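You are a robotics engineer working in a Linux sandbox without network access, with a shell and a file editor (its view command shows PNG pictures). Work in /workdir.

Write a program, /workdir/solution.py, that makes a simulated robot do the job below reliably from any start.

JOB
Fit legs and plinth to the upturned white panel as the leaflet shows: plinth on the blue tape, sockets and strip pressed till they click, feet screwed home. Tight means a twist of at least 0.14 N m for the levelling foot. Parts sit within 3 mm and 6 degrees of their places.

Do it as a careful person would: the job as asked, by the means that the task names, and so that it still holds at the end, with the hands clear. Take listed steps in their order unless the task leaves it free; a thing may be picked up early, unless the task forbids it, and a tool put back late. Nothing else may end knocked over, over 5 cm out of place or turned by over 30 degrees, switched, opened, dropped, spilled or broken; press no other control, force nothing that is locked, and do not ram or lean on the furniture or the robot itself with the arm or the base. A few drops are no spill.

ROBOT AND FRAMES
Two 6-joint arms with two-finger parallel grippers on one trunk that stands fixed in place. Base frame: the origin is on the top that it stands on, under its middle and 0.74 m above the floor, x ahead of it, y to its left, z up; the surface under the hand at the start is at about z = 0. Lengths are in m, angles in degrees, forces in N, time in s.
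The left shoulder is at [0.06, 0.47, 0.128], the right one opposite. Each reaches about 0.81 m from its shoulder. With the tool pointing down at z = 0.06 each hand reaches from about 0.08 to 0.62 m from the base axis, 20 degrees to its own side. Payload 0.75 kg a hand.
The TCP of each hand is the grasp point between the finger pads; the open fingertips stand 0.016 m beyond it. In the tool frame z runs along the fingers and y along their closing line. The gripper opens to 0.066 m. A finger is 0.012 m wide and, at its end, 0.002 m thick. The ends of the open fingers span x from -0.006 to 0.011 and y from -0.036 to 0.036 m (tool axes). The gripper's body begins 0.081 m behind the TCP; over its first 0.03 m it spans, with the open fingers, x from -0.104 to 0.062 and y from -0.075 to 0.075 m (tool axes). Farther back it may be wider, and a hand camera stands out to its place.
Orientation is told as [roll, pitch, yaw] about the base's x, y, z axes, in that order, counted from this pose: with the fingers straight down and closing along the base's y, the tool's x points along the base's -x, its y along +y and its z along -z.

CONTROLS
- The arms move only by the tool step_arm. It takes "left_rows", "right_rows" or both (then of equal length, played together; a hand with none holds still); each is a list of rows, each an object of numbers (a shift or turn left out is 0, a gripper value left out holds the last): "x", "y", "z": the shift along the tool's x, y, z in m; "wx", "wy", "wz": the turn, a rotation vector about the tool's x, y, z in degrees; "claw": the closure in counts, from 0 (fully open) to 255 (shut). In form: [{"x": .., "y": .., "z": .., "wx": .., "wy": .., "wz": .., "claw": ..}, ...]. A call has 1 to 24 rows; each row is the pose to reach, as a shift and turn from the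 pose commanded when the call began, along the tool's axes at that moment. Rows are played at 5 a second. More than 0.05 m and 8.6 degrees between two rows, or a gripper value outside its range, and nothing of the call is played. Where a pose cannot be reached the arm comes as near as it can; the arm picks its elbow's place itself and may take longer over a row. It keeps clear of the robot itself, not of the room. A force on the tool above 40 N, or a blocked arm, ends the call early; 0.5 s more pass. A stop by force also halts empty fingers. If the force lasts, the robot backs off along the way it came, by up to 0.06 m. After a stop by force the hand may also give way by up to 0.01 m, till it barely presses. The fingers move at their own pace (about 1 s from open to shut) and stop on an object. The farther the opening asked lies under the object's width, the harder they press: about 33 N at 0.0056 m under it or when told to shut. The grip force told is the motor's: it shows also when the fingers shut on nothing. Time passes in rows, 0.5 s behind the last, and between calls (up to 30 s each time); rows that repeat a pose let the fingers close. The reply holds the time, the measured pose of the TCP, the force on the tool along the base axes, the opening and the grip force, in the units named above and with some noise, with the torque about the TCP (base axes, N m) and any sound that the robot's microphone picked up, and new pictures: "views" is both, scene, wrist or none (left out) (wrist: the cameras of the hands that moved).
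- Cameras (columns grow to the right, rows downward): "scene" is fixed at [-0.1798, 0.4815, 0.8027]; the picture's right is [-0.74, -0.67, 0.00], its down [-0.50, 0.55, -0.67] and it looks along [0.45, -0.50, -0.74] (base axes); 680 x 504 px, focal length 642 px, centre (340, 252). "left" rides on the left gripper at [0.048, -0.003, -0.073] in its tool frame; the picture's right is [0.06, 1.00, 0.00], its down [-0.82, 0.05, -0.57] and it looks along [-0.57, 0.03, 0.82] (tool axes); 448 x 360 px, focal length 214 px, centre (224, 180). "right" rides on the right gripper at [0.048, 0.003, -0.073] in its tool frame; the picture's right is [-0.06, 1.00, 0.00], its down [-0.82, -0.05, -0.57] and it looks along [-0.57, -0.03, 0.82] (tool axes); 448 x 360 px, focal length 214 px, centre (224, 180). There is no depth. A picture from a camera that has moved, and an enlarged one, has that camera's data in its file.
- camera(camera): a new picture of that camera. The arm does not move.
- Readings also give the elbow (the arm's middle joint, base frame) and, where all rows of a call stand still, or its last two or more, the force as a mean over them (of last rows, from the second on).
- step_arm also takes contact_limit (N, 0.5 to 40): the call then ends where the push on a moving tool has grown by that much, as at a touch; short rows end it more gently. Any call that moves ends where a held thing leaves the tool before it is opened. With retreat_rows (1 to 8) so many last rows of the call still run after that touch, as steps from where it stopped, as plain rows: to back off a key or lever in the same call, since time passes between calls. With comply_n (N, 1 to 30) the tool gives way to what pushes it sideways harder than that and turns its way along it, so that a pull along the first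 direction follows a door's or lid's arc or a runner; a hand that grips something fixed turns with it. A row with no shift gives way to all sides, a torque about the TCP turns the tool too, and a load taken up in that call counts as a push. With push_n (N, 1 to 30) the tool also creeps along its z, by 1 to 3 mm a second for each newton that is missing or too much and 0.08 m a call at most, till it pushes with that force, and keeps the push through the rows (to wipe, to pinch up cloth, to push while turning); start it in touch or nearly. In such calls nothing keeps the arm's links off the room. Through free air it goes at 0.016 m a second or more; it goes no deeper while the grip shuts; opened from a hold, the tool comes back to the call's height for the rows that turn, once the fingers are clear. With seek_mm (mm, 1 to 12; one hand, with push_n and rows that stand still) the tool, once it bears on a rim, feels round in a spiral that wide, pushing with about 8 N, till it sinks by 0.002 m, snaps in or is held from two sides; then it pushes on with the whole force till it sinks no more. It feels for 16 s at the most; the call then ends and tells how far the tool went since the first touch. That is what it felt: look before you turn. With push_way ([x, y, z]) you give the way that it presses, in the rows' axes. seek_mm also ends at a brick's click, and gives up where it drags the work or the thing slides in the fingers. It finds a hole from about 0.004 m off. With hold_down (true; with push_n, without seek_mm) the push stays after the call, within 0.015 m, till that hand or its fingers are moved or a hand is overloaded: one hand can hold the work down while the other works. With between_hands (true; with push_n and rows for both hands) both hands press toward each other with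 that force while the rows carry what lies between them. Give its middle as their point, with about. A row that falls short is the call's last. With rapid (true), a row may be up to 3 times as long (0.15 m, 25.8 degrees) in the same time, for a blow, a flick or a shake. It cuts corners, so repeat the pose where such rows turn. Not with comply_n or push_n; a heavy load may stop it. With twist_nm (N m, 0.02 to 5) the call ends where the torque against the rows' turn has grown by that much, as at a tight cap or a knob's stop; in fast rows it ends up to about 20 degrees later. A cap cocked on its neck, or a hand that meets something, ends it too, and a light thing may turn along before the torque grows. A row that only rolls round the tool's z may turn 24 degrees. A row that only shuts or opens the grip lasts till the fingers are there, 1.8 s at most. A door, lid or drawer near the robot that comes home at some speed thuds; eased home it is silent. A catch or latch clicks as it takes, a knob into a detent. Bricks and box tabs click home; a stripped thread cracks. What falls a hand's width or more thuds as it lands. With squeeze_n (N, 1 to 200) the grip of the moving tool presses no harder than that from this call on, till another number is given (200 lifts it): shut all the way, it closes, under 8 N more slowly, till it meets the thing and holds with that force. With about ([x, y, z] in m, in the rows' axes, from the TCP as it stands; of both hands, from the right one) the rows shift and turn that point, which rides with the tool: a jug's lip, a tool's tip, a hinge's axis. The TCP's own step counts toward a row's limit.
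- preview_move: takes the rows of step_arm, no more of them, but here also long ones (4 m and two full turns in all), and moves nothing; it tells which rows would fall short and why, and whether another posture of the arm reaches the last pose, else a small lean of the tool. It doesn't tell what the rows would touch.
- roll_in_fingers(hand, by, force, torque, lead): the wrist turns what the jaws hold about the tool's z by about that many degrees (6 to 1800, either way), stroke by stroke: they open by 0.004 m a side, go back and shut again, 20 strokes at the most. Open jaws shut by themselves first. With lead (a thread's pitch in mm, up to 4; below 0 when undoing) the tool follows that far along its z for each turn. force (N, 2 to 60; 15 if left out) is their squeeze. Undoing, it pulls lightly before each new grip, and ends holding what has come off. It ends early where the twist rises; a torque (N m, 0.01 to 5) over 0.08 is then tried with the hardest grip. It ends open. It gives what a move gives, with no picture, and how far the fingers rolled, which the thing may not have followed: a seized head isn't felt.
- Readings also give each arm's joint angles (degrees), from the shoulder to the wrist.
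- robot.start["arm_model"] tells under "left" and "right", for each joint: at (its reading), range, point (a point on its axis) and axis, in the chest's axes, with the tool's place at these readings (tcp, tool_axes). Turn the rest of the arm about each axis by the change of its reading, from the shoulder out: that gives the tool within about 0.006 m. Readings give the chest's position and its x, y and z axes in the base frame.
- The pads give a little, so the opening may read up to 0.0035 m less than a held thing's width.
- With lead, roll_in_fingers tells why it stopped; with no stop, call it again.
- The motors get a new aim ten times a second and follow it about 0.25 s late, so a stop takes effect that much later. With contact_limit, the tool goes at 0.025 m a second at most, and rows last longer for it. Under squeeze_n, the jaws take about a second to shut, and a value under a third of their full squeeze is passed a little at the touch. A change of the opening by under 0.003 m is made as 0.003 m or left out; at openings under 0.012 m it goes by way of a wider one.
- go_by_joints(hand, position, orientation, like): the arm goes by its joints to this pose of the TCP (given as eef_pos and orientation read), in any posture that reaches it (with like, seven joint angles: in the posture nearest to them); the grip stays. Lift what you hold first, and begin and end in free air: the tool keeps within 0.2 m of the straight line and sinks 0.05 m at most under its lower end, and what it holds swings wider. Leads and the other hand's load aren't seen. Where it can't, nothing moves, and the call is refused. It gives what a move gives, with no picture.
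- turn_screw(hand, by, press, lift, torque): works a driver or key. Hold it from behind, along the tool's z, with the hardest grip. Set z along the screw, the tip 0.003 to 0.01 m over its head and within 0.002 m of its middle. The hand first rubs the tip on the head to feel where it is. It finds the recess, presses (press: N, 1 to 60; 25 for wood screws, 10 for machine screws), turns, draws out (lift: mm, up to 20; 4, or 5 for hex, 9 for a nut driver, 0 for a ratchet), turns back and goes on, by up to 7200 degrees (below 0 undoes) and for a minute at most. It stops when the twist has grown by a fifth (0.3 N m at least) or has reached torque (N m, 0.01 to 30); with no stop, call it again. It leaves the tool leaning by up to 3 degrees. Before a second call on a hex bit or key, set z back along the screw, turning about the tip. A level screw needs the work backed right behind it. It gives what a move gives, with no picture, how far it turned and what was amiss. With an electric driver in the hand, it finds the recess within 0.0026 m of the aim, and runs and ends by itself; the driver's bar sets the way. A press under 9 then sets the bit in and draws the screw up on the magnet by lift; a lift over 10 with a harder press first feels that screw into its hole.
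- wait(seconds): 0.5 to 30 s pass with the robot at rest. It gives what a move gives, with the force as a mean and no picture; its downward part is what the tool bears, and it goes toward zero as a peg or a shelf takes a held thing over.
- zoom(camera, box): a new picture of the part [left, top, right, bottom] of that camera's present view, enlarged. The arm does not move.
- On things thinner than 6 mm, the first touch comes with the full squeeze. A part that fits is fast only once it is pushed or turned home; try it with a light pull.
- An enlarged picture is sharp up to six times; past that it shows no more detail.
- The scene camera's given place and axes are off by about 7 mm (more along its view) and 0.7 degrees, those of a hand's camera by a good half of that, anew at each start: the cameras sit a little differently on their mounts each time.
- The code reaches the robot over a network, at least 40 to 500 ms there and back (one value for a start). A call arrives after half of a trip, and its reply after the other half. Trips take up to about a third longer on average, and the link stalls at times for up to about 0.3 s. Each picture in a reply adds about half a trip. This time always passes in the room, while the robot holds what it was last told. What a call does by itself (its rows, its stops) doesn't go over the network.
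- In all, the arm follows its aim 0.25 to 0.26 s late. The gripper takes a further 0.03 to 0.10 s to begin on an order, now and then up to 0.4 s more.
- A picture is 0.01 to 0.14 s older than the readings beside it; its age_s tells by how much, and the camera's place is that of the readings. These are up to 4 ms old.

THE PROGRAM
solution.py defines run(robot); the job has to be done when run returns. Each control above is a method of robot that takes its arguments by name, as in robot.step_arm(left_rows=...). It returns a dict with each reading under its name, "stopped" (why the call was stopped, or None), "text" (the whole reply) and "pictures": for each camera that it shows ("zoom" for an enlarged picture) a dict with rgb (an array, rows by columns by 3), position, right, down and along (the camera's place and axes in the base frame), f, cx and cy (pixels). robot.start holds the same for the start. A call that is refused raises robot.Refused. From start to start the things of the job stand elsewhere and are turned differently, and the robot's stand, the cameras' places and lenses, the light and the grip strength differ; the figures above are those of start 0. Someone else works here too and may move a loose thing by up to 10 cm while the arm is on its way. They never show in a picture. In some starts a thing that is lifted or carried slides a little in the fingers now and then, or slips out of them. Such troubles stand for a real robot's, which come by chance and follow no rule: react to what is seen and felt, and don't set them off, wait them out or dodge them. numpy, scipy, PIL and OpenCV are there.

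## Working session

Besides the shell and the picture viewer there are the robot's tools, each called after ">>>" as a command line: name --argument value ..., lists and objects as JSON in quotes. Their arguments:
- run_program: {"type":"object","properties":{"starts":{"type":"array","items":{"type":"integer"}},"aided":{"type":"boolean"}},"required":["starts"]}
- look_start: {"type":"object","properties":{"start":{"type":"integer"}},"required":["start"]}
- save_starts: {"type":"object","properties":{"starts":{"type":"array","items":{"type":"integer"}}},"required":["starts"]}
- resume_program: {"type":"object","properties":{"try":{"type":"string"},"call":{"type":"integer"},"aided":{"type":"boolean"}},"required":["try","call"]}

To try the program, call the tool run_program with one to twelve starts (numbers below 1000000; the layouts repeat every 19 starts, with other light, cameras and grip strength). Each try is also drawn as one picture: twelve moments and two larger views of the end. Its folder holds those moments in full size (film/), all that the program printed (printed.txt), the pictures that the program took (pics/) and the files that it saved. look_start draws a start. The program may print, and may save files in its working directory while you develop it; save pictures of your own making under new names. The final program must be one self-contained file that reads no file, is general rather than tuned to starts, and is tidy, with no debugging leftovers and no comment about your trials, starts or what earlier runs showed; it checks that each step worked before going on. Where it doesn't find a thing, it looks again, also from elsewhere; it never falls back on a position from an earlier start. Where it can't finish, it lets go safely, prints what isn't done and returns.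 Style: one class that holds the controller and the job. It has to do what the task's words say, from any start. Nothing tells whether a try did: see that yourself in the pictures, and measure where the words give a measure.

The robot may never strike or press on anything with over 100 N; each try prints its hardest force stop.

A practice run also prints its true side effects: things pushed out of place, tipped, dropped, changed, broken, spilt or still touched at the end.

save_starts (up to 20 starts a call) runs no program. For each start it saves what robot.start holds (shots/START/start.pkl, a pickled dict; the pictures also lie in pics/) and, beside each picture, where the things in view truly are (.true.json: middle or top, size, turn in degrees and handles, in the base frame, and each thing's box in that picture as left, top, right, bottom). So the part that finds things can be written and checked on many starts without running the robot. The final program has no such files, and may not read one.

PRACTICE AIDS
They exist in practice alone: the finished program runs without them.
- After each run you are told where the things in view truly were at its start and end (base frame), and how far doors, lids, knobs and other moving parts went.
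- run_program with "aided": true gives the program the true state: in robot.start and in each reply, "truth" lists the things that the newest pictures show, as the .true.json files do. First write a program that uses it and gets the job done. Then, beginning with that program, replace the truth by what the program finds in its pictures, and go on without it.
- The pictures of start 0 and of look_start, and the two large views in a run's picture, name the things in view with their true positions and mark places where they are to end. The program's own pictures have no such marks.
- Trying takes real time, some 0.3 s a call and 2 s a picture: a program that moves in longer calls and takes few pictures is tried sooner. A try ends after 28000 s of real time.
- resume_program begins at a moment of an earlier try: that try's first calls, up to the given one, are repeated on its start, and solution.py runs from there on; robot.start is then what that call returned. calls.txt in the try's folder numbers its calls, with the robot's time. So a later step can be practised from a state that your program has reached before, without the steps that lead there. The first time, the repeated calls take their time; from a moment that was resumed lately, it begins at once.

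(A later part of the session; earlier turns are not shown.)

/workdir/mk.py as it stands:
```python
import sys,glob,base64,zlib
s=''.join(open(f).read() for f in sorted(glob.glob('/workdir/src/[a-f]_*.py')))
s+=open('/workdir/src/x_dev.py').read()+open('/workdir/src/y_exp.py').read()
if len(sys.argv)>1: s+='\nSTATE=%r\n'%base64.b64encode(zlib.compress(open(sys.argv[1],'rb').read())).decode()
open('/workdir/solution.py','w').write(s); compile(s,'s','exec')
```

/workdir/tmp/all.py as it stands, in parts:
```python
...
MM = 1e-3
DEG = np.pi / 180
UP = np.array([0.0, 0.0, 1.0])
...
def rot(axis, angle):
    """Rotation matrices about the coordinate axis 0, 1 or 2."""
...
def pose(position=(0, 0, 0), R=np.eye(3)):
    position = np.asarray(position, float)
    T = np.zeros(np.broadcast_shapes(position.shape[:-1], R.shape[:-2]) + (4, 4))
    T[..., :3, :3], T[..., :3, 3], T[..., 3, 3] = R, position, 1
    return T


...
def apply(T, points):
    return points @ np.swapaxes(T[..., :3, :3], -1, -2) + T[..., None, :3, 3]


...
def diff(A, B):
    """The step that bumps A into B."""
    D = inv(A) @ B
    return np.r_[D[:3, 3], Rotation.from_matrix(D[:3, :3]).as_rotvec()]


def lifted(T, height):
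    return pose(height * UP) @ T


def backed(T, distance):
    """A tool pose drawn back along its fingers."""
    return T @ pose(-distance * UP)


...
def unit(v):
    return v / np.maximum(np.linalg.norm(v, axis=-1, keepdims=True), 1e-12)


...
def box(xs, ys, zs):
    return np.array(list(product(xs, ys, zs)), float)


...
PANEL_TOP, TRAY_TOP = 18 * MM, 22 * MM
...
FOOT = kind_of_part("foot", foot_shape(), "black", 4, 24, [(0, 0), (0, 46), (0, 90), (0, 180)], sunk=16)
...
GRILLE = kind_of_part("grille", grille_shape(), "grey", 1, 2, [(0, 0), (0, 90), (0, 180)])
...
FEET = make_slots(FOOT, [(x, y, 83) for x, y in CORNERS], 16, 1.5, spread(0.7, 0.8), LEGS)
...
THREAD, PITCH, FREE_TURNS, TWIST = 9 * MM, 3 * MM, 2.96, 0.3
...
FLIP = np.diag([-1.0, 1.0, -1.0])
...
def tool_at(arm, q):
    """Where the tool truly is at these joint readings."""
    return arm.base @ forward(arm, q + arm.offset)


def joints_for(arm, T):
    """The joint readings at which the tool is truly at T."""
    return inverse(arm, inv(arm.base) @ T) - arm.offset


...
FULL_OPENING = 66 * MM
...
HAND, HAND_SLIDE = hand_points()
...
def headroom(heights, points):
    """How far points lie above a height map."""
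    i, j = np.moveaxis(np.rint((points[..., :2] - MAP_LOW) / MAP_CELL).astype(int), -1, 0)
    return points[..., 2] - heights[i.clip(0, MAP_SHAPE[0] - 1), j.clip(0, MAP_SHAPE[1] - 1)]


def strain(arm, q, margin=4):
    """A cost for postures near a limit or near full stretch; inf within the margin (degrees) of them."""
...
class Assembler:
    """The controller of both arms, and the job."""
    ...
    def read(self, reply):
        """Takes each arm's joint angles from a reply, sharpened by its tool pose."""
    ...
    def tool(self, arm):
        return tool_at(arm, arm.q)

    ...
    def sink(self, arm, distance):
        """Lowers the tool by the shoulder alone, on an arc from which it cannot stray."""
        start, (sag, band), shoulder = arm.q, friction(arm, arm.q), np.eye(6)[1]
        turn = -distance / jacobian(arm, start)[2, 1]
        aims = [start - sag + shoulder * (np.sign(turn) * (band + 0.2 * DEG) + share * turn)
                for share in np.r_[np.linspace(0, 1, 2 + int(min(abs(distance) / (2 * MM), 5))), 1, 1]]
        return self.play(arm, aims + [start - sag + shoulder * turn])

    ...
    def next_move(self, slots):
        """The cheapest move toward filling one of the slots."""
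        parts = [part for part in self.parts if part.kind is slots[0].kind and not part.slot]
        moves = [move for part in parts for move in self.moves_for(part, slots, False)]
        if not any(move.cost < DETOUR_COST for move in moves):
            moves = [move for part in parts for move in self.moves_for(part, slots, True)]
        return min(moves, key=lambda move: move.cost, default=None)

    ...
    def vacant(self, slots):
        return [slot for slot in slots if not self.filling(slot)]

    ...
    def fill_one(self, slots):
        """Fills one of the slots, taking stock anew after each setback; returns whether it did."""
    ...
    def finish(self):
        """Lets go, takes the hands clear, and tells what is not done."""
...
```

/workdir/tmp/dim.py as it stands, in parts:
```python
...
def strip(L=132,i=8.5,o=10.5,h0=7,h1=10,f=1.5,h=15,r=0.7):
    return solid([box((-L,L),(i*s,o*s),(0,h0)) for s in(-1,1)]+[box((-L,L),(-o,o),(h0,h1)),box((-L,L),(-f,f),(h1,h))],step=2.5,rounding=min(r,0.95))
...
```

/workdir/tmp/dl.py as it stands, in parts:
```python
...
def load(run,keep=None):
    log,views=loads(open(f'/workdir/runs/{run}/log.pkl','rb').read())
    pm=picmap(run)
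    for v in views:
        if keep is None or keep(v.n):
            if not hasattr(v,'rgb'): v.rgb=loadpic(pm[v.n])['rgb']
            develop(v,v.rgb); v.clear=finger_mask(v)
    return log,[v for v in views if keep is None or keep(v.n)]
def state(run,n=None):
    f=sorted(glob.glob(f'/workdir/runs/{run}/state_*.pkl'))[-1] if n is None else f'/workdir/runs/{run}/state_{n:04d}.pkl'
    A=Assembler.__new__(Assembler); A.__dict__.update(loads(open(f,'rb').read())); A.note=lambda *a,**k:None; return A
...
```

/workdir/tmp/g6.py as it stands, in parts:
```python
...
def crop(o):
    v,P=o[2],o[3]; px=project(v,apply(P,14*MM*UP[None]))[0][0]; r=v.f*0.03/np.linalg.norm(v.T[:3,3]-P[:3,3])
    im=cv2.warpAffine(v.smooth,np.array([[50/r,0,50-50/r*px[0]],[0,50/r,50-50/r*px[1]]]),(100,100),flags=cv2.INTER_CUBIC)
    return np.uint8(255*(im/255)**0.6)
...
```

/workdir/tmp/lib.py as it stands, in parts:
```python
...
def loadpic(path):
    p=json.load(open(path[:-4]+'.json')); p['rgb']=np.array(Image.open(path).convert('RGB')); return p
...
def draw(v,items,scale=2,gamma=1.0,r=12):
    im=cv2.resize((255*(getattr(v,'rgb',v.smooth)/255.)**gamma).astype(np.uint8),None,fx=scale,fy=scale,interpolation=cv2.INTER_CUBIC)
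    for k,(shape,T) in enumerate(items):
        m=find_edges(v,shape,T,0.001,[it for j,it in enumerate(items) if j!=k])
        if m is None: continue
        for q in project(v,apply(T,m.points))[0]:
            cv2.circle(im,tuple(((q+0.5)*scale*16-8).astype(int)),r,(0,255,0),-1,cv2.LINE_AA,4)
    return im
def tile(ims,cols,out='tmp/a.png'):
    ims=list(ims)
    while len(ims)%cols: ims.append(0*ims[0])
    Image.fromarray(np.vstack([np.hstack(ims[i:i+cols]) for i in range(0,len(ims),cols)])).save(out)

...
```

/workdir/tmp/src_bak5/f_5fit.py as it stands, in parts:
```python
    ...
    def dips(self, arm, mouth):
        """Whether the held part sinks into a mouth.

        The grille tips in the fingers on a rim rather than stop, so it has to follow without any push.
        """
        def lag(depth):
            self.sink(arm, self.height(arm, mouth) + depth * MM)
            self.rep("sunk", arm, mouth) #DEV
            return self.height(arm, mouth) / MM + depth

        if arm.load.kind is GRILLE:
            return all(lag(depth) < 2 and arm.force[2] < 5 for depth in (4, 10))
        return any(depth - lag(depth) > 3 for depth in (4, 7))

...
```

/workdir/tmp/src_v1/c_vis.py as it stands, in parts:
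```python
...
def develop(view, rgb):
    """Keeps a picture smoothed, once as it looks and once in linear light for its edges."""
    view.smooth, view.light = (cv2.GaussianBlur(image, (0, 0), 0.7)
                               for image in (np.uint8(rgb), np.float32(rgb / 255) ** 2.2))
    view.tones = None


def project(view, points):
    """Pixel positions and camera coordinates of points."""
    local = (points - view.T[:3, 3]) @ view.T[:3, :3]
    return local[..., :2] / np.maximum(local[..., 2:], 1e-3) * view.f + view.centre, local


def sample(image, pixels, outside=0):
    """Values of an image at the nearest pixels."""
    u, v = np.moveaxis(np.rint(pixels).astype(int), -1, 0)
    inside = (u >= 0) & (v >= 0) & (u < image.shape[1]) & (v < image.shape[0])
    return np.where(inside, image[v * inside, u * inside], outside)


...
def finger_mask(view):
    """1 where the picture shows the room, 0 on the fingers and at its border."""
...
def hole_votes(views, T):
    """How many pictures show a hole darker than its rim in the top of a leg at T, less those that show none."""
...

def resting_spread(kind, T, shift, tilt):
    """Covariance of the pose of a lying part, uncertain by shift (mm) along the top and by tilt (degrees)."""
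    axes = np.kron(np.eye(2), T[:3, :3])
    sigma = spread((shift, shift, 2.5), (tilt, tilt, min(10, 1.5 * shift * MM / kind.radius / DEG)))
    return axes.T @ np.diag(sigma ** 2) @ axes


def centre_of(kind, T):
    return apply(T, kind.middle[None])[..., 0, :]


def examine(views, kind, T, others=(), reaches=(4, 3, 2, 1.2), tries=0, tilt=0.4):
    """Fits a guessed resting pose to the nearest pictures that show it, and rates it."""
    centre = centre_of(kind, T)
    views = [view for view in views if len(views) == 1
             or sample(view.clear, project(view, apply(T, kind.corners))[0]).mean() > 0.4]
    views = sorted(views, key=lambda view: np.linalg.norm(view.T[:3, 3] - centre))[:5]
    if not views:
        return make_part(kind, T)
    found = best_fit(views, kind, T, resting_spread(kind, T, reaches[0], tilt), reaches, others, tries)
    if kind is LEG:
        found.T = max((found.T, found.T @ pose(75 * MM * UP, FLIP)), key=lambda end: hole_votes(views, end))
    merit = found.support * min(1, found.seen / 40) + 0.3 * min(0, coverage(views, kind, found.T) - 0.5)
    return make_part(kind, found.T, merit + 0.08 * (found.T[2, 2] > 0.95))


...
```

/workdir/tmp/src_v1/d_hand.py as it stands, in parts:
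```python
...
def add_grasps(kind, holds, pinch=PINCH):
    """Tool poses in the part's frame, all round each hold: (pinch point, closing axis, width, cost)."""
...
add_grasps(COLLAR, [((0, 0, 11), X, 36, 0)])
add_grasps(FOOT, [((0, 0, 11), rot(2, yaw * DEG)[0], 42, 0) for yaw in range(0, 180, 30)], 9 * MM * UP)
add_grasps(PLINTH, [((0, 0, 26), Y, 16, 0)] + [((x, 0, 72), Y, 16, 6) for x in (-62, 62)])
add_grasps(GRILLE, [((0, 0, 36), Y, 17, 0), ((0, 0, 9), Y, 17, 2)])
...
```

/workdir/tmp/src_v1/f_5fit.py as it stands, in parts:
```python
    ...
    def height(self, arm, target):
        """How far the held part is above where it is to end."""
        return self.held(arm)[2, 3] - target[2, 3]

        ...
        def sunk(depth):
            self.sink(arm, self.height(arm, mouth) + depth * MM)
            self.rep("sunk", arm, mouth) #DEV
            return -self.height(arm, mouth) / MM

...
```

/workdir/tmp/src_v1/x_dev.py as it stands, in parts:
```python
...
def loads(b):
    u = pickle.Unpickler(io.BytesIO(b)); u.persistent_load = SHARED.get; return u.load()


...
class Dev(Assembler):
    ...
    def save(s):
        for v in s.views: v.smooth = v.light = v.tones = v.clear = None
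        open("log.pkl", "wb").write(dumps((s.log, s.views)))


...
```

```bash
cd /workdir && cat > tmp/sb.py <<'E'
import sys,glob,os
from PIL import Image, ImageDraw
rows=[]
for d in sys.argv[1:]:
    L=[l.split() for l in open(d+'/calls.txt')]; names=[l[3] for l in L]
    pics=sorted((f for f in glob.glob(d+'/pics/*.png') if not os.path.basename(f).startswith('000')),key=lambda f:int(os.path.basename(f).split('_')[0]))
    cams=[i for i,n in enumerate(names) if n=='camera']
    sets=[l[9:].strip() for l in open(d+'/printed.txt') if l.startswith('Setback')]
    gg=[i for i in range(100,len(names)-25) if names[i]==names[i+1]=='go_by_joints' and names[i+2]!='go_by_joints']
    print(d,len(cams),len(pics),sets,[L[i][:2] for i in gg])
    for i,s in zip(gg,sets):
        k=sum(c<i for c in cams)
        row=Image.new('RGB',(300*5,241))
        for j,kk in enumerate((k-2,k-1,k+4,k+13,k+19)):
            if kk<len(pics):
                im=Image.open(pics[kk]).convert('RGB').resize((300,241),Image.LANCZOS); ImageDraw.Draw(im).text((3,3),(d[5:]+' '+s+' ' if j==0 else '')+os.path.basename(pics[kk])[:-4],fill='yellow'); row.paste(im,(300*j,0))
        rows.append(row)
for n in range(0,len(rows),6):
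    W=Image.new('RGB',(1500,241*len(rows[n:n+6])))
    for i,r in enumerate(rows[n:n+6]): W.paste(r,(0,241*i))
    W.save('tmp/sb%d.png'%(n//6))
E
python3 tmp/sb.py runs/035_start59 runs/035_start60 runs/036_start74 runs/036_start75 runs/036_start77
```

```text
runs/035_start59 185 185 ['the leg sticks on its way in'] [['258', '450.9']]
runs/035_start60 176 176 ['the leg does not go home', 'the leg sticks on its way in'] [['189', '305.7']]
runs/036_start74 157 157 ['the socket does not go home'] [['161', '249.2']]
runs/036_start75 162 162 ['the leg does not go home'] [['260', '443.9']]
runs/036_start77 152 152 ['the leg does not go home'] [['255', '426.1']]
```

View /workdir/tmp/sb0.png

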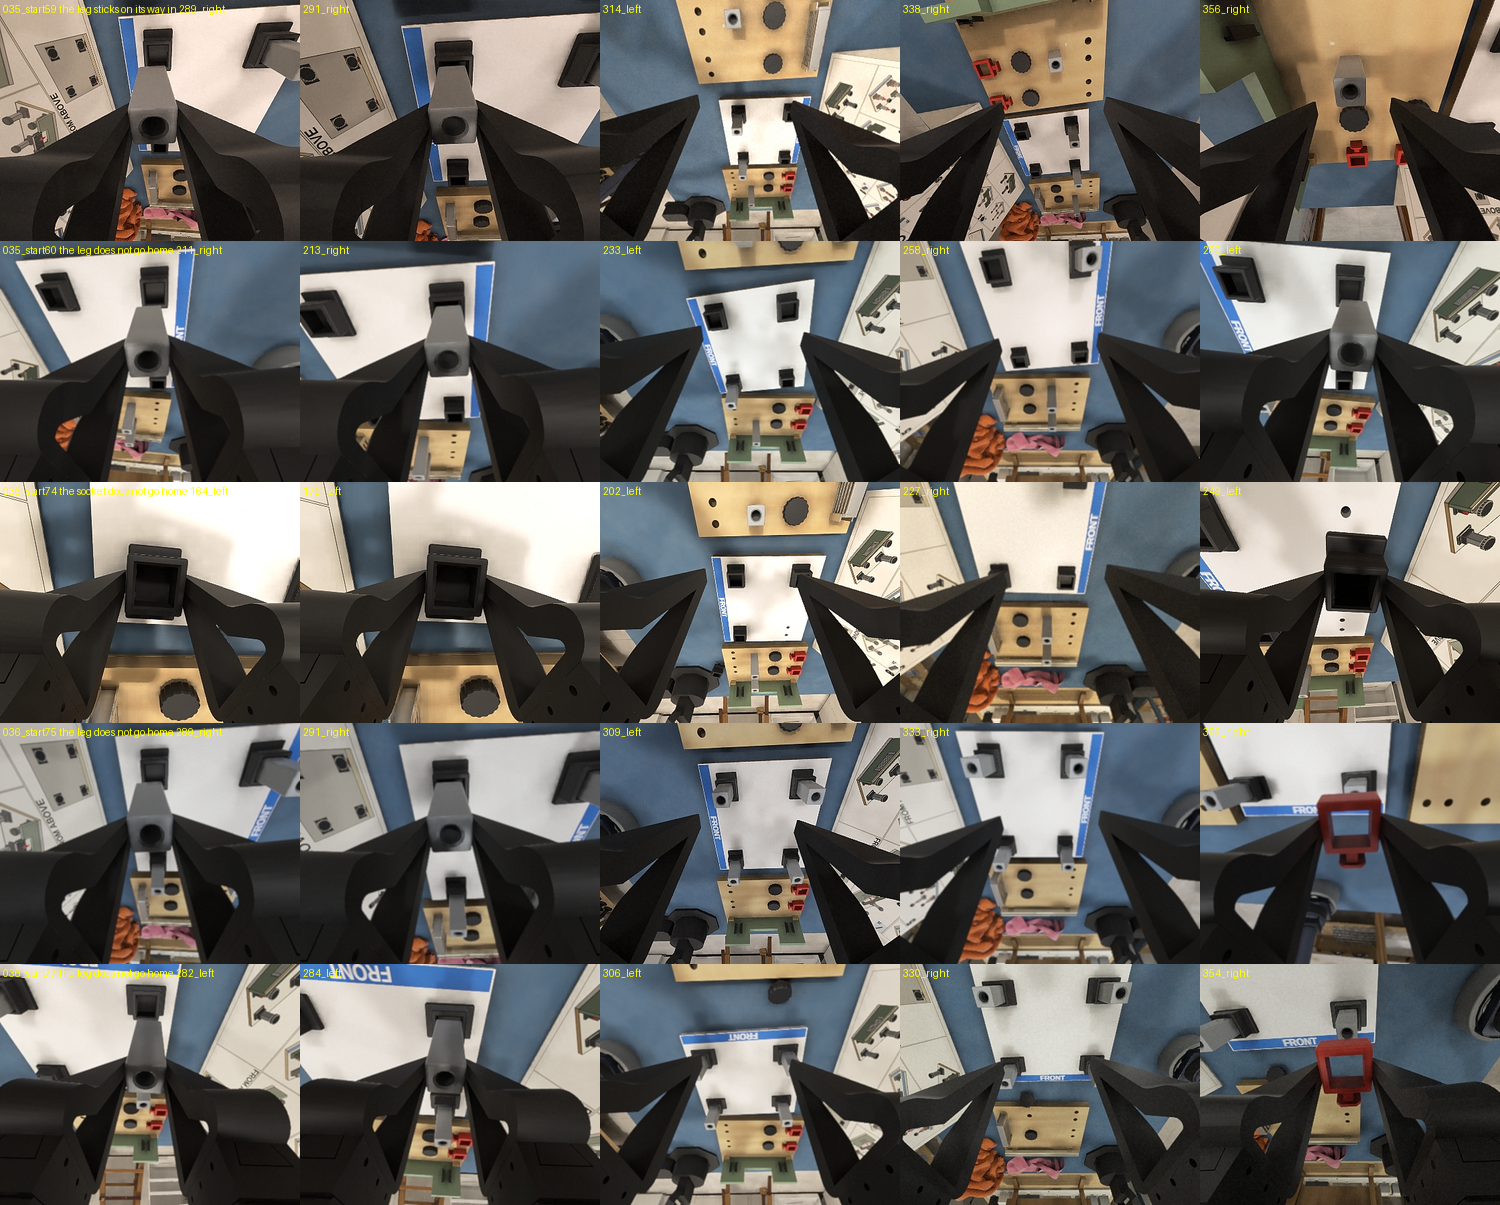

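```bash
cd /workdir && python3 - <<'E'
def rep(f,a,b):
    s=open(f).read(); assert s.count(a)==1,(f,a,s.count(a)); open(f,'w').write(s.replace(a,b))
rep('src/c_vis.py','''def resting_spread(''','''def stem_votes(views, T):
    """How many pictures show a stem's dark side in the upper face of a level foot at T, less those that show none."""
    points = apply(T, box(range(-10, 11), range(-10, 11), (14 * (T[2, 2] > 0),)) * MM)
    votes = 0
    for view in views:
        pixels = project(view, points)[0]
        if unit(view.T[:3, 3] - points[0])[2] > 0.5 and sample(view.clear, pixels).all():
            face = cv2.blur(np.log(sample(view.smooth[..., 1], pixels) + 12.0).reshape(21, 21), (3, 3))
            votes += 1 if cv2.morphologyEx(face, cv2.MORPH_BLACKHAT, np.ones((7, 7)))[2:-2, 2:-2].max() > 0.17 else -1
    return votes


def right_way_up(views, T):
    """Turns a level foot over if its stem belongs on the other side; on the bare table it can only point up."""
    votes = 1 if centre_of(FOOT, T)[2] < 0.75 * TRAY_TOP - 5 * MM * T[2, 2] else stem_votes(views, T)
    return T @ pose(14 * MM * UP, FLIP) if votes * T[2, 2] > 0 else T


def resting_spread(''')
rep('src/c_vis.py','''key=lambda end: hole_votes(views, end))
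''','''key=lambda end: hole_votes(views, end))
    if kind is FOOT and abs(found.T[2, 2]) > 0.95:
        found.T = right_way_up(views, found.T)
''')
E
sed -i 's/votes = 1 if centre_of(FOOT, T)\[2\] < 0.75 \* TRAY_TOP - 5 \* MM \* T\[2, 2\] else stem_votes(views, T)/votes = 1 if apply(T, 7 * MM * UP[None])[0, 2] < 0.7 * TRAY_TOP else stem_votes(views, T)/' src/c_vis.py
grep -n "votes = 1 if" src/c_vis.py; sed -n '/def dips/,/def enter/p;/def install/,/self.glide/p' src/f_5fit.py
cat > tmp/g8.py <<'E'
exec(open('tmp/lib.py').read()); exec(open('src/x_dev.py').read())
K=pickle.load(open('tmp/feet.pkl','rb')); G={}
for d,f,v,P,lab,sv in K: G.setdefault((d,lab,tuple(np.round(P[:3,3],4))) if sv else (d,lab,f,tuple(np.round(P[:3,3],4))),[]).append((v,P))
from collections import Counter as C
res=C()
for k,l in G.items():
    P=l[0][1]; vs=sorted((v for v,_ in l),key=lambda v:np.linalg.norm(v.T[:3,3]-P[:3,3]))[:5]
    res[(k[1],len(k)==3,int(np.sign(stem_votes(vs,P))))]+=1
print('(stem up, survey, vote):',sorted(res.items()))
st=loads(open(sorted(glob.glob('runs/037_start71/state_04*.pkl'))[-1],'rb').read())
A=Assembler.__new__(Assembler); A.__dict__.update(st)
foot=[p for p in A.parts if p.kind is FOOT and not p.slot][0]
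for at in ((0.156,-0.081,0),(0.36,-0.27,0.022),(0.336,-0.026,0.018)):
    foot.T=pose(np.array(at)+14*MM*UP,FLIP); t=time.time(); m=A.next_move(A.vacant(FEET))
    print(at,m and (m.cost,m.arm.name,m.target[:3,3],m.target[2,2],m.slot is None),time.time()-t)
E
python3 tmp/g8.py
```

```text
312:    votes = 1 if apply(T, 7 * MM * UP[None])[0, 2] < 0.7 * TRAY_TOP else stem_votes(views, T)
    def dips(self, arm, mouth):
        """Whether the held part sinks into a mouth; on a rim the grille tips in the fingers, which a look shows."""
        def sunk(depth):
            self.sink(arm, self.height(arm, mouth) + depth * MM)
            self.rep("sunk", arm, mouth) #DEV
            return -self.height(arm, mouth) / MM

        if arm.load.kind is not GRILLE:
            return sunk(4) > 3 or sunk(7) > 3
        if sunk(4) > -1 and sunk(10) > 2:
            self.check_grasp(arm, self.look(arm), 0.05)
        return apply(inv(mouth) @ self.held(arm), box((-49, 49), (0,), (0,)) * MM)[:, 2].max() < -8 * MM

    def enter(self, move, target):
    def install(self, move):
        """Fits the held part to its slot and lets go; a foot is only stood in its leg."""
        arm, part, slot = move.arm, move.part, move.slot
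        target = self.approach(move, arm.grasp)
        self.clicked = False
        target = self.hang(move, target) if part.kind is PLINTH else self.enter(move, target)
        if part.kind is FOOT:
            self.sink(arm, self.height(arm, target) - THREAD)
            part.T = lifted(target, THREAD)
            self.release(arm, arm.grip)
            return
        self.glide(arm, lifted(target, -2 * MM) @ arm.grasp, pace=5 * MM)
(stem up, survey, vote): [((0, False, -1), 264), ((0, False, 0), 1), ((0, True, -1), 83), ((1, False, 1), 4), ((1, True, 1), 3)]
(0.156, -0.081, 0) None 3.0056979656219482
(0.36, -0.27, 0.022) None 2.896167755126953
(0.336, -0.026, 0.018) None 2.887178421020508
```

```bash
cd /workdir && python3 - <<'E'
def rep(f,a,b):
    s=open(f).read(); assert s.count(a)==1,(f,a,s.count(a)); open(f,'w').write(s.replace(a,b))
rep('src/d_hand.py','''add_grasps(FOOT, [((0, 0, 11), rot(2, yaw * DEG)[0], 42, 0) for yaw in range(0, 180, 30)], 9 * MM * UP)
''','''add_grasps(FOOT, [((0, 0, z), rot(2, yaw * DEG)[0], 42, cost) for z, cost, step in ((11, 0, 30), (3, 4, 60))
                  for yaw in range(0, 180, step)], 9 * MM * UP)
''')
rep('src/f_5fit.py','''        """Whether the held part sinks into a mouth; on a rim the grille tips in the fingers, which a look shows."""
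''','''        """Whether the held part sinks into a mouth.

        A foot has to get down to its thread, or it would topple. On a rim the grille tips in the fingers,
        which a look shows.
        """
''')
rep('src/f_5fit.py','''        if arm.load.kind is not GRILLE:
            return sunk(4) > 3 or sunk(7) > 3
''','''        if arm.load.kind is not GRILLE:
            started = sunk(4) > 3 or sunk(7) > 3
            return started and (arm.load.kind is not FOOT or any(sunk(depth) > 5.5 for depth in (7, 8, 10)))
''')
rep('src/f_5fit.py','''            self.sink(arm, self.height(arm, target) - THREAD)
            part.T = lifted(target, THREAD)
''','''            part.T = lifted(target, THREAD)
''')
E
python3 tmp/g8.py; sed -n '/def check_grasp/,/^$/p;' src/f_4pick.py | head -3; sed -n '/def sight/,/self.check_panel/p' src/f_5fit.py
```

```text
(stem up, survey, vote): [((0, False, -1), 264), ((0, False, 0), 1), ((0, True, -1), 83), ((1, False, 1), 4), ((1, True, 1), 3)]
(0.156, -0.081, 0) (np.float64(39.62951857043906), 'right', array([ 0.4, -0. ,  0. ]), np.float64(-1.0), True) 4.248155117034912
(0.36, -0.27, 0.022) (np.float64(39.660327997599886), 'right', array([ 0.4, -0. ,  0. ]), np.float64(-1.0), True) 3.880072593688965
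(0.336, -0.026, 0.018) (np.float64(39.517858230192886), 'right', array([ 0.4, -0. ,  0. ]), np.float64(-1.0), True) 3.9407076835632324
    def check_grasp(self, arm, view, margin=0.12):
        """Measures how the part sits in the fingers: as it was taken, unless tipped or slid fits better by a margin."""
        def measure(shift, turn, reaches):
    def sight(self, move, sigma, reaches):
        """Measures the held part, the panel and the host in one picture; returns where the part is to end."""
        view, slot = self.look(move.arm), move.slot
        if move.arm.load:
            self.check_grasp(move.arm, view)
        self.check_panel(view, sigma, reaches)
```

```bash
cd /workdir && cat > tmp/g9.py <<'E'
exec(open('tmp/lib.py').read()); exec(open('src/x_dev.py').read())
np.set_printoptions(precision=3)
for d in ('037_start71','033_start50','032_start41'):
  for f in sorted(glob.glob('runs/%s/state_*.pkl'%d))[::-1]:
    st=loads(open(f,'rb').read())
    if sum(p.kind is FOOT and not p.slot for p in st['parts'])==1 and all(p.T[2,3]<0.05 for p in st['parts'] if p.kind is FOOT and not p.slot): break
  A=Assembler.__new__(Assembler); A.__dict__.update(st)
  foot=[p for p in A.parts if p.kind is FOOT and not p.slot][0]; print(f,foot.T[:3,3])
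  for at in ((0.156,-0.081,0),foot.T[:3,3]+[0.0,0.03,0]):
    foot.T=pose(np.array(at)+14*MM*UP,FLIP)
    for i in range(7):
        m=A.next_move(A.vacant(FEET))
        if not m: print('  none'); break
        lean=lambda T:round(float(np.arccos(-(T@m.grasp)[2,2])/DEG))
        print('  ',round(m.cost,1),m.arm.name,m.target[:3,3],round(m.target[2,2],2),'lean',lean(foot.T),lean(m.target),'z',round((m.grasp@[0,0,0.009,1])[2]*1000))
        foot.T=m.target
        if m.slot: break
    print()
E
python3 tmp/g9.py
```

```text
runs/037_start71/state_0473.pkl [ 0.382 -0.314  0.023]
   39.6 right [ 0.37  -0.025  0.032] -1.0 lean 0 0 z 3
   29.7 left [ 0.251 -0.024  0.039] 0.0 lean 37 52 z 3
   9.7 right [ 0.259 -0.114  0.101] 1.0 lean 45 45 z 11

   30.0 right [ 0.249 -0.024  0.039] 0.0 lean 45 45 z 3
   9.5 left [ 0.259 -0.114  0.101] 1.0 lean 45 45 z 11

runs/033_start50/state_0492.pkl [ 0.38  -0.316  0.021]
  none

   43.1 right [ 0.313 -0.028  0.032] -1.0 lean 0 0 z 3
   33.0 left [ 0.272 -0.108  0.039] 0.0 lean 37 52 z 3
   12.2 right [ 0.201 -0.116  0.101] 1.0 lean 52 38 z 11

runs/032_start41/state_0575.pkl [0.377 0.25  0.021]/workdir/tmp/g9.py:14: RuntimeWarning: invalid value encountered in arccos
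  lean=lambda T:round(float(np.arccos(-(T@m.grasp)[2,2])/DEG))
Traceback (most recent call last):
  File "/workdir/tmp/g9.py", line 15, in <module>
    print('  ',round(m.cost,1),m.arm.name,m.target[:3,3],round(m.target[2,2],2),'lean',lean(foot.T),lean(m.target),'z',round((m.grasp@[0,0,0.009,1])[2]*1000))
                                                                                       ~~~~^^^^^^^^
  File "/workdir/tmp/g9.py", line 14, in <lambda>
    lean=lambda T:round(float(np.arccos(-(T@m.grasp)[2,2])/DEG))
                  ~~~~~^^^^^^^^^^^^^^^^^^^^^^^^^^^^^^^^^^^^^^^^^
ValueError: cannot convert float NaN to integer
```

```bash
cd /workdir && cat > src/y_exp.py <<'E'


def experiment(s):
    s.unsure = True
    s.fill_one(s.vacant(FEET))
    s.finish()
E
python3 mk.py runs/037_start71/state_0473.pkl
```

```text
(no output)
```

>>> resume_program --try "036_start71" --call 488

```text
start 71: the program ran to its end; ended at 1588 s after 276 calls; force stops 0; side effects: none; picture: runs/040_start71/film.png
truly, at the start (base frame, m): slim unit floor panel middle [0.338, -0.026, 0.009], turned -91.0 degrees; square leg middle [0.309, 0.172, 0.06], turned -89.0 degrees; square leg middle [0.315, -0.232, 0.06], turned -90.0 degrees; square leg middle [0.308, 0.256, 0.06], turned -89.0 degrees; square leg middle [0.315, -0.316, 0.06], turned -90.0 degrees; red plinth collar middle [0.458, -0.232, 0.031], turned -90.0 degrees; red plinth collar middle [0.458, -0.316, 0.031], turned -90.0 degrees; notched green plinth middle [0.35, -0.406, 0.066], turned 0.0 degrees; vent grille middle [0.453, 0.215, 0.045], turned -89.0 degrees; leg socket middle [0.239, 0.171, 0.031], turned -89.0 degrees; levelling foot middle [0.379, 0.172, 0.021], turned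 -89.0 degrees; leg socket middle [0.245, -0.232, 0.031], turned -90.0 degrees; levelling foot middle [0.385, -0.232, 0.021], turned -90.0 degrees; leg socket middle [0.238, 0.255, 0.031], turned -89.0 degrees; levelling foot middle [0.378, 0.256, 0.021], turned -89.0 degrees; leg socket middle [0.168, -0.302, 0.019], turned -93.0 degrees
truly, at the end (base frame, m): slim unit floor panel middle [0.335, -0.029, 0.009], turned -92.0 degrees; square leg middle [0.267, 0.063, 0.064], turned -92.0 degrees; square leg middle [0.263, -0.117, 0.064], turned -2.0 degrees; square leg middle [0.407, 0.06, 0.064], turned 178.0 degrees; square leg middle [0.402, -0.12, 0.064], turned -91.0 degrees; red plinth collar middle [0.256, -0.117, 0.055], turned -92.0 degrees; red plinth collar middle [0.261, 0.063, 0.055], turned -93.0 degrees; notched green plinth middle [0.35, -0.406, 0.066], turned 0.0 degrees; vent grille middle [0.453, 0.215, 0.045], turned -89.0 degrees; leg socket middle [0.267, 0.063, 0.027], turned -91.0 degrees; levelling foot middle [0.407, 0.06, 0.101], turned -115.0 degrees; leg socket middle [0.262, -0.117, 0.027], turned -92.0 degrees; levelling foot middle [0.402, -0.12, 0.101], turned -59.0 degrees; leg socket middle [0.407, 0.059, 0.027], turned -92.0 degrees; levelling foot middle [0.267, 0.063, 0.101], turned -103.0 degrees; leg socket middle [0.402, -0.121, 0.027], turned -91.0 degrees
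Setback: the foot slipped out of the fingers
Setback: the left arm has no clear way
Setback: the left arm has no clear way
Setback: the left arm has no clear way
Setback: the left arm has no clear way
Not fitted: 1 x foot, 1 x plinth, 1 x grille, 1 x strip
```

```bash
cd /workdir && cp tmp/final_v1.py solution.py; grep -v "align\|checkpoint\|panel \|hostraw\|^  \|^Run\|^$\|track" runs/040_start71/notes.txt | cut -c1-170 | head -60; ls runs/040_start71/pics/*.png | xargs -n1 basename | tr '\n' ' ' | sed 's/.png//g' | cut -c1-900
```

```text
[520 1027s] parts n=17 p=plinth 0.78 strip 0.88 grille 0.91 foot 0.73
[520 1027s] MOVE foot cost=30.53 arm=right at=[156.  -81.   13.9] to=[251.8 -23.6  38.9] stop=True
[522 0s] pick look merit=0.75 moved=[ 0.6  1.1  0.6  0.1 -0.  -1.2]
[525 1068s] gripped width=39.9 miss=[ 0.9  0.5 -0.1 -0.2  0.1 -0.3]
[529 0s] grasp firm=0.7 n=105 d=[-1.4  0.  -0.3 -0.  -0.  -0.1] tipped=0.56 t=0.87 slid=0.73 e=[-1.9 -0.   0.1  0.  -1.4 -0. ]
[532 1084s] set down at=[-0.6  3.3 -1.4  0.5 -0.1 -0.1] F=[ 0.4 -2.5 -0.9] width=39.9
[535 1090s] MOVE foot cost=9.64 arm=right at=[250.2 -24.8  38.9] to=[ 260.6 -113.7  101. ] stop=False
[538 0s] pick look merit=0.43 moved=[ -3.    0.1   2.4  -0.  -18.9  -0. ]
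[549 1118s] gripped width=40.6 miss=[ 0.7  0.6 -0.9  0.1 -0.5 -0.7]
[552 0s] grasp firm=0.44 n=107 d=[ 0.5  0.   0.3 -0.   0.   0.1] tipped=0.44 t=7.69 slid=0.5 e=[-2.1 -0.1  2.8  0.1  6.  -0.1]
[552 0s] host support=0.41 n=5 off=[ 0.5  1.1 -0.  -0.6  0.3  0.2]
[554 0s] grasp firm=0.41 n=107 d=[ 0.6 -0.1  0.1 -0.1  0.   0.2] tipped=0.41 t=0.19 slid=0.42 e=[ 3.1  0.   2.9  0.1 -3.8 -0.1]
[554 0s] host support=0.82 n=61 off=[-1.5  0.1 -0.  -0.1 -0.9 -0. ]
[556 1133s] hover at=[-0.2  0.1 23.2 -0.5 -0.2  0.7] F=[ 1.9  1.9 -1.9] width=40.6
[557 1136s] sunk at=[-0.4  0.1  1.4  0.4 -0.   0.7] F=[-0.6 -0.9  1.8] width=40.6
[558 1138s] sunk at=[-1.  -1.1  1.   0.5  0.2  0.6] F=[ 0.4 -1.2  4.2] width=40.6
[560 0s] grasp firm=0.38 n=106 d=[-1.1 -0.1 -0.3 -0.   0.   0.2] tipped=0.38 t=-9.12 slid=0.46 e=[-1.2  0.1 -0.  -0.  -4.6  0.1]
[560 0s] host support=0.9 n=67 off=[-1.7  0.1 -0.1 -0.1 -1.  -0.2]
[561 1142s] hover at=[-0.4  0.1 24.4 -0.6 -0.   0.8] F=[ 0.5  0.4 -1.1] width=40.6
[562 1145s] sunk at=[-1.1 -0.  -0.   0.6  0.   0.9] F=[0.3 0.4 1.6] width=40.6
[563 1147s] sunk at=[-1.6 -0.8 -0.4  0.8  0.2  1. ] F=[-0.8 -1.   3.1] width=40.6
[565 0s] grasp firm=0.37 n=106 d=[-1.  -0.  -0.2 -0.   0.   0.1] tipped=0.37 t=-8.65 slid=0.45 e=[-0.5 -0.2 -0.8  0.  -4.5  0. ]
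[565 0s] host support=0.94 n=70 off=[-1.8 -0.3 -0.2  0.1 -1.  -0.3]
[567 1152s] hover at=[ 0.2  2.  22.1 -0.9 -0.1  1.9] F=[ 1.3  1.6 -1.1] width=40.6
[568 1155s] sunk at=[-0.1 -0.4 -0.   0.   0.   1.9] F=[0.5 1.6 2.5] width=40.6
[569 1157s] sunk at=[ 0.3 -1.4 -0.8  0.   0.2  2.3] F=[-0.2  0.   2.8] width=40.6
[571 0s] grasp firm=0.39 n=107 d=[ 1.1  0.1  0.3 -0.  -0.   0. ] tipped=0.4 t=-9.56 slid=0.41 e=[ 3.4 -0.   1.8 -0.  -2.1  0.1]
[571 0s] host support=0.89 n=73 off=[-1.7  0.  -0.4 -0.1 -1.  -0.5]
[575 1166s] hover at=[ 0.5 -1.8 30.1 -2.  -0.1  2.4] F=[ 1.4  1.4 -1.5] width=40.6
[576 1168s] sunk at=[ 1.7  0.5 -0.  -0.  -0.2  2.8] F=[0.4 0.4 0.1] width=40.6
[577 1170s] sunk at=[ 1.7 -0.5 -0.7  0.1 -0.1  2.8] F=[-1.  -0.3  1.8] width=40.6
[579 0s] grasp firm=0.39 n=108 d=[ 0.8  0.1  0.4  0.  -0.  -0. ] tipped=0.37 t=-1.52 slid=0.4 e=[ 0.2  0.   1.8 -0.   0.1  0. ]
[579 0s] host support=0.89 n=73 off=[-1.6 -0.2 -0.4 -0.  -0.9 -0.5]
[583 1178s] hover at=[ 1.8 -0.3 24.5 -0.7 -0.   3.5] F=[ 1.7  2.9 -1.3] width=40.6
[584 1181s] sunk at=[ 1.  -0.2  0.1  0.6 -0.1  4. ] F=[-0.9  1.8 -0.6] width=40.6
[585 1183s] sunk at=[ 0.8 -0.6 -0.9  0.7  0.2  4.2] F=[ 0.  -1.   2.2] width=40.6
[587 0s] grasp firm=0.35 n=106 d=[ 1.  -0.   0.3 -0.  -0.   0.1] tipped=0.4 t=-8.93 slid=0.43 e=[ 3.4  0.   2.4 -0.1 -1.5  0.1]
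[587 0s] host support=0.88 n=73 off=[-1.5  0.2 -0.4 -0.3 -0.8 -0.4]
[594 1195s] hover at=[-2.   0.3 25.4 -1.2 -0.3  1.5] F=[ 0.5  1.  -2.4] width=40.6
[595 1198s] sunk at=[-0.4 -0.1  2.1 -0.2 -0.1  1.4] F=[-0.6 -0.3  2. ] width=40.6
[596 1200s] sunk at=[ 0.1 -1.1  2.1 -0.2  0.2  1.8] F=[ 0.1 -1.1  3.8] width=40.6
[598 0s] grasp firm=0.36 n=106 d=[ 1.3 -0.   0.3 -0.  -0.   0.1] tipped=0.38 t=-8.21 slid=0.43 e=[ 3.3 -0.   2.5 -0.1 -1.   0.2]
[598 0s] host support=0.93 n=73 off=[-1.6  0.2 -0.4 -0.3 -0.9 -0.3]
[604 1210s] hover at=[ 1.5  2.2 23.6 -1.2  0.1  2.9] F=[ 0.9  2.3 -2.2] width=40.6
[605 1213s] sunk at=[-0.3 -0.6  2.7 -0.5  0.2  3.1] F=[-2.2 -2.7  3.1] width=40.6
[606 1216s] sunk at=[ 0.4 -2.1  0.6 -0.3  0.2  3.4] F=[-0.7  0.7  3.3] width=40.6
[608 0s] grasp firm=0.37 n=107 d=[ 1.1  0.   0.2 -0.  -0.   0. ] tipped=0.37 t=-7.33 slid=0.42 e=[ 3.3  0.1  3.8 -0.1 -3.1  0.2]
[608 0s] host support=0.86 n=73 off=[-1.2  0.1 -0.4 -0.2 -0.7 -0.3]
[613 1225s] hover at=[-1.7 -1.7 29.3 -2.3 -0.   1.8] F=[ 1.2  2.  -2.9] width=39.9
[614 1228s] SETBACK why=
[640 1288s] step_arm stop=None text=['heard: thud']
[662 1337s] parts n=16 p=plinth 0.90 strip 0.84 grille 0.90
[706 1467s] parts n=17 p=plinth 0.86 strip 0.89 grille 0.90 foot 0.55
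[706 1467s] MOVE foot cost=40.92 arm=right at=[ 267.5 -515.2   14.8] to=[369.3 -27.9  32. ] stop=True
[708 0s] pick look merit=0.64 moved=[-0.3  0.2 -0.4  0.   0.  -0.5]
[712 1507s] gripped width=40.3 miss=[-0.5  0.6 -0.3 -0.2  0.  -0.3]
[716 0s] grasp firm=0.61 n=136 d=[-0.4  0.1 -0.3  0.1  0.   0. ] tipped=0.62 t=0.56 slid=0.62 e=[-0.6  0.1 -0.5  0.1  1.2 -0. ]
[722 1525s] set down at=[ 0.1 -0.6 -4.5  0.   0.   0.1] F=[-3.9 -5.9 -1. ] width=40.3
[725 1531s] MOVE foot cost=29.98 arm=left at=[369.7 -28.6  32. ] to=[250.4 -24.9  38.9] stop=True
[729 0s] pick look merit=0.61 moved=[ 0.5  1.1  0.2 -0.   0.   0.8]
545_left 547_left 549_left 551_left 553_left 555_left 558_left 563_left 565_left 568_right 570_right 572_right 574_right 576_right 578_right 581_right 586_right 588_right 591_right 599_right 608_right 623_right 625_right 631_right 636_right 642_right 650_right 659_right 670_right 680_right 691_left 693_left 695_left 697_left 700_left 702_left 705_left 709_left 711_left 714_right 716_right 718_right 720_right 722_right 724_right 727_right 733_right 735_right 738_left 740_left 742_left 744_left 746_left 748_left 752_left 756_left 758_left 761_right 763_right 765_right 767_right 769_right 771_right 774_right 778_right 780_right 784_right 792_right 806_left 813_left 
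```

```bash
cd /workdir && python3 - <<'E'
from PIL import Image, ImageDraw
W=Image.new('RGB',(1500,600))
for i,n in enumerate('591_right 599_right 608_right 623_right 631_right 680_right 784_right 792_right 806_left 813_left'.split()):
    im=Image.open('runs/040_start71/pics/%s.png'%n).convert('RGB').crop((110,20,350,260)).resize((300,300),Image.LANCZOS).point(lambda v:255*(v/255)**0.7)
    ImageDraw.Draw(im).text((4,4),n,fill='red'); W.paste(im,(300*(i%5),300*(i//5)))
W.save('tmp/b.png')
E
grep -v "align\|checkpoint\|panel \|hostraw\|^$\|track\|\^\^" runs/040_start71/notes.txt | sed -n '/^\[729/,$p' | cut -c1-150 | head -32
```

```text
[729 0s] pick look merit=0.61 moved=[ 0.5  1.1  0.2 -0.   0.   0.8]
[732 1554s] gripped width=40.3 miss=[-0.1  0.2 -0.5 -0.1 -0.3 -0.1]
[736 0s] grasp firm=0.02 n=103 d=[ 0. -0.  0. -0. -0. -0.] tipped=0.05 t=3.11 slid=0.51 e=[ 3.6  0.1  5.7  0.  -2.8 -0. ]
[740 1572s] set down at=[-0.6  2.7 -1.3  0.4 -0.1 -0.2] F=[-0.3  1.7 -0.7] width=38.6
[743 1578s] MOVE foot cost=9.95 arm=right at=[248.9 -24.9  38.9] to=[ 257.1 -115.1  101. ] stop=False
[743 1578s] SETBACK why=
  File "solution.py", line 1410, in reach_for
    self.make_way_for(arm)
  File "solution.py", line 1116, in make_way_for
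    self.park(next(other for other in self.arms.values() if other is not arm))
  File "solution.py", line 1113, in park
    self.travel(arm, rest_pose(arm))
  File "solution.py", line 1104, in travel
    raise RuntimeError("the %s arm has no clear way" % arm.name)
RuntimeError: the left arm has no clear way
```

View /workdir/tmp/b.png

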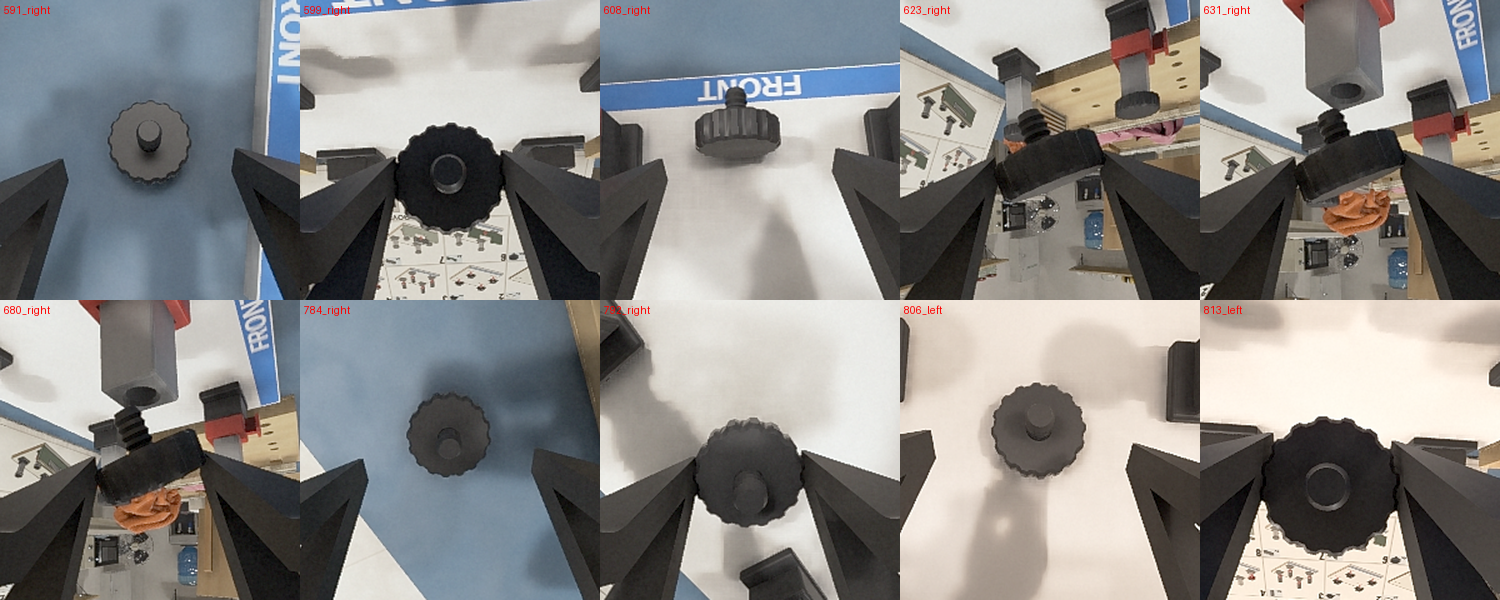

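```bash
cd /workdir && ls runs/040_start71/*.pkl; cat > tmp/g10.py <<'E'
exec(open('tmp/lib.py').read()); exec(open('src/x_dev.py').read())
st=loads(open(sorted(glob.glob('runs/040_start71/state_0743.pkl'))[-1],'rb').read())
A=Assembler.__new__(Assembler); A.__dict__.update(st)
arm=A.arms['left']; T=A.tool(arm); print(arm.q/DEG,T[:3,3],T[:3,2],strain(arm,arm.q,1))
maps=A.maps(); pts=HAND+HAND_SLIDE*FULL_OPENING
for nm,qs in (('swung',[arm.q-np.eye(6)[1]*a*DEG for a in (0,2,4,7,10,14,19,25)]),('straight',[joints_for(arm,lifted(T,h)) for h in (.03,.06,.09,.13)]),('back',[joints_for(arm,backed(T,h)) for h in (.02,.04,.06,.09)])):
    for m in (2,3): print(nm,m,[(round(float(headroom(maps[m],apply(tool_at(arm,q),pts)).min()*1000)) if np.isfinite(q).all() else None,bool(np.isfinite(strain(arm,q,2)))) for q in qs])
print([ (round(float(t.kind.corners[:,2].max()),2),centre_of(t.kind,t.T).round(2)) for t in A.furniture])
log,views=loads(open('runs/040_start71/log.pkl','rb').read())
v=[v for v in views if v.n==538][0]; p=loadpic('runs/040_start71/pics/608_right.png'); develop(v,p['rgb']); v.clear=finger_mask(v)
T0=[T for k,T,s in v.state[1] if k is FOOT and not s][0]
ims=[draw(v,[(FOOT,T0)],4,0.7)[200:640,680:1120]]
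for tries,re in ((0,(4,2.5,1.5,1)),(12,(4,2.5,1.5,1)),(40,(4,2.5,1.5,1))):
    f=examine([v],FOOT,T0,(),re,tries); print(f.merit,diff(T0,f.T)*U); ims.append(draw(v,[(FOOT,f.T)],4,0.7)[200:640,680:1120])
tile(ims,4)
E
python3 tmp/g10.py; sed -n '/^def best_fit/,/^def colours/p;/^def fit/,/^def best_fit/p' src/c_vis.py
```

```text
runs/040_start71/log.pkl
runs/040_start71/state_0520.pkl
runs/040_start71/state_0535.pkl
runs/040_start71/state_0614.pkl
runs/040_start71/state_0706.pkl
runs/040_start71/state_0725.pkl
runs/040_start71/state_0743.pkl
[ -90.8   38.5   82.    57.7   71.1 -115.7] [ 0.2 -0.   0.1] [ 0.8 -0.  -0.6] 0.6167810322117829
swung 2 [(-543, True), (-526, True), (-510, True), (-485, True), (-460, True), (-427, True), (-386, True), (-338, True)]
swung 3 [(-553, True), (-536, True), (-520, True), (-495, True), (-470, True), (-437, True), (-396, True), (-348, True)]
straight 2 [(-513, True), (-483, True), (-453, True), (-413, True)]
straight 3 [(-523, True), (-493, True), (-463, True), (-423, True)]
back 2 [(-545, True), (-540, True), (-528, True), (-511, True)]
back 3 [(-561, True), (-550, True), (-538, True), (-521, True)]
[(0.02, array([ 0.3, -0.3,  0. ])), (0.02, array([0.3, 0.2, 0. ])), (0.29, array([ 0.6, -0. ,  0.1])), (0.6, array([0. , 0. , 0.3])), (0.22, array([0.1, 0.5, 0.1])), (0.22, array([ 0.1, -0.5,  0.1]))]
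0.24589198906359266 [ 1.3 -0.1 -0.1 -0.   0.5 -0. ]
0.4315223395904735 [ -3.    0.1   2.4  -0.  -18.9  -0. ]
0.19032145612446166 [ -1.2   2.   -8.9   0.1 -13.1  -0. ]
def fit(views, shape, prior, sigma, reaches, others=(), start=None):
    """Pose of a shape from its edges, looked for within shrinking reaches (mm).

    The result tells the pose, how many samples were in view, and the share of them that lie on an edge (support).
    """
    T = prior if start is None else start
    stiffness = np.diag(1 / sigma ** 2) if np.ndim(sigma) == 1 else np.linalg.inv(sigma)
    for reach in reaches:
        matches = [m for m in (find_edges(v, shape, T, reach * MM, others) for v in views) if m]
        for _ in range(3):
            info, pull, hits, seen = np.zeros((6, 6)), np.zeros(6), 0.0, 0
            for m in matches:
                pixels, local = project(m.view, apply(T, m.points))
                miss = ((m.found - pixels) * m.across).sum(1)
                zoom = m.view.f / local[:, 2]
                lever = np.c_[m.across, -(m.across * local[:, :2]).sum(1) / local[:, 2]]
                lever = lever * zoom[:, None] @ (m.view.T[:3, :3].T @ T[:3, :3])
                J = np.c_[lever, np.cross(m.points, lever)]
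                scale = np.maximum(0.6, 0.3 * reach * MM * zoom)
                weight = 0.3 * m.weight / (scale * (1 + (miss / scale) ** 2)) ** 2
                info += J.T @ (J * weight[:, None])
                pull += J.T @ (weight * miss)
                hits += m.weight @ np.exp(-(miss / np.maximum(1.0, 0.8 * MM * zoom)) ** 2)
                seen += len(miss)
            T = bump(T, np.linalg.solve(info + stiffness, pull - stiffness @ diff(prior, T)))
    return Record(T=T, seen=seen, support=hits / max(seen, 1))


def best_fit(views, shape, prior, covariance, reaches, others=(), tries=8):
def best_fit(views, shape, prior, covariance, reaches, others=(), tries=8):
    """The best of several fits that begin at scattered poses, since one may cling to a wrong edge."""
    steps = np.random.default_rng(0).multivariate_normal(np.zeros(6), covariance, tries // 2)
    starts = [prior] + [bump(prior, sign * step) for step in steps for sign in (1, -1)]
    fits = [fit(views, shape, prior, covariance, reaches, others, start) for start in starts]
    return max(fits, key=lambda found: found.support * found.seen ** 0.2)


def colours(rgb):
```

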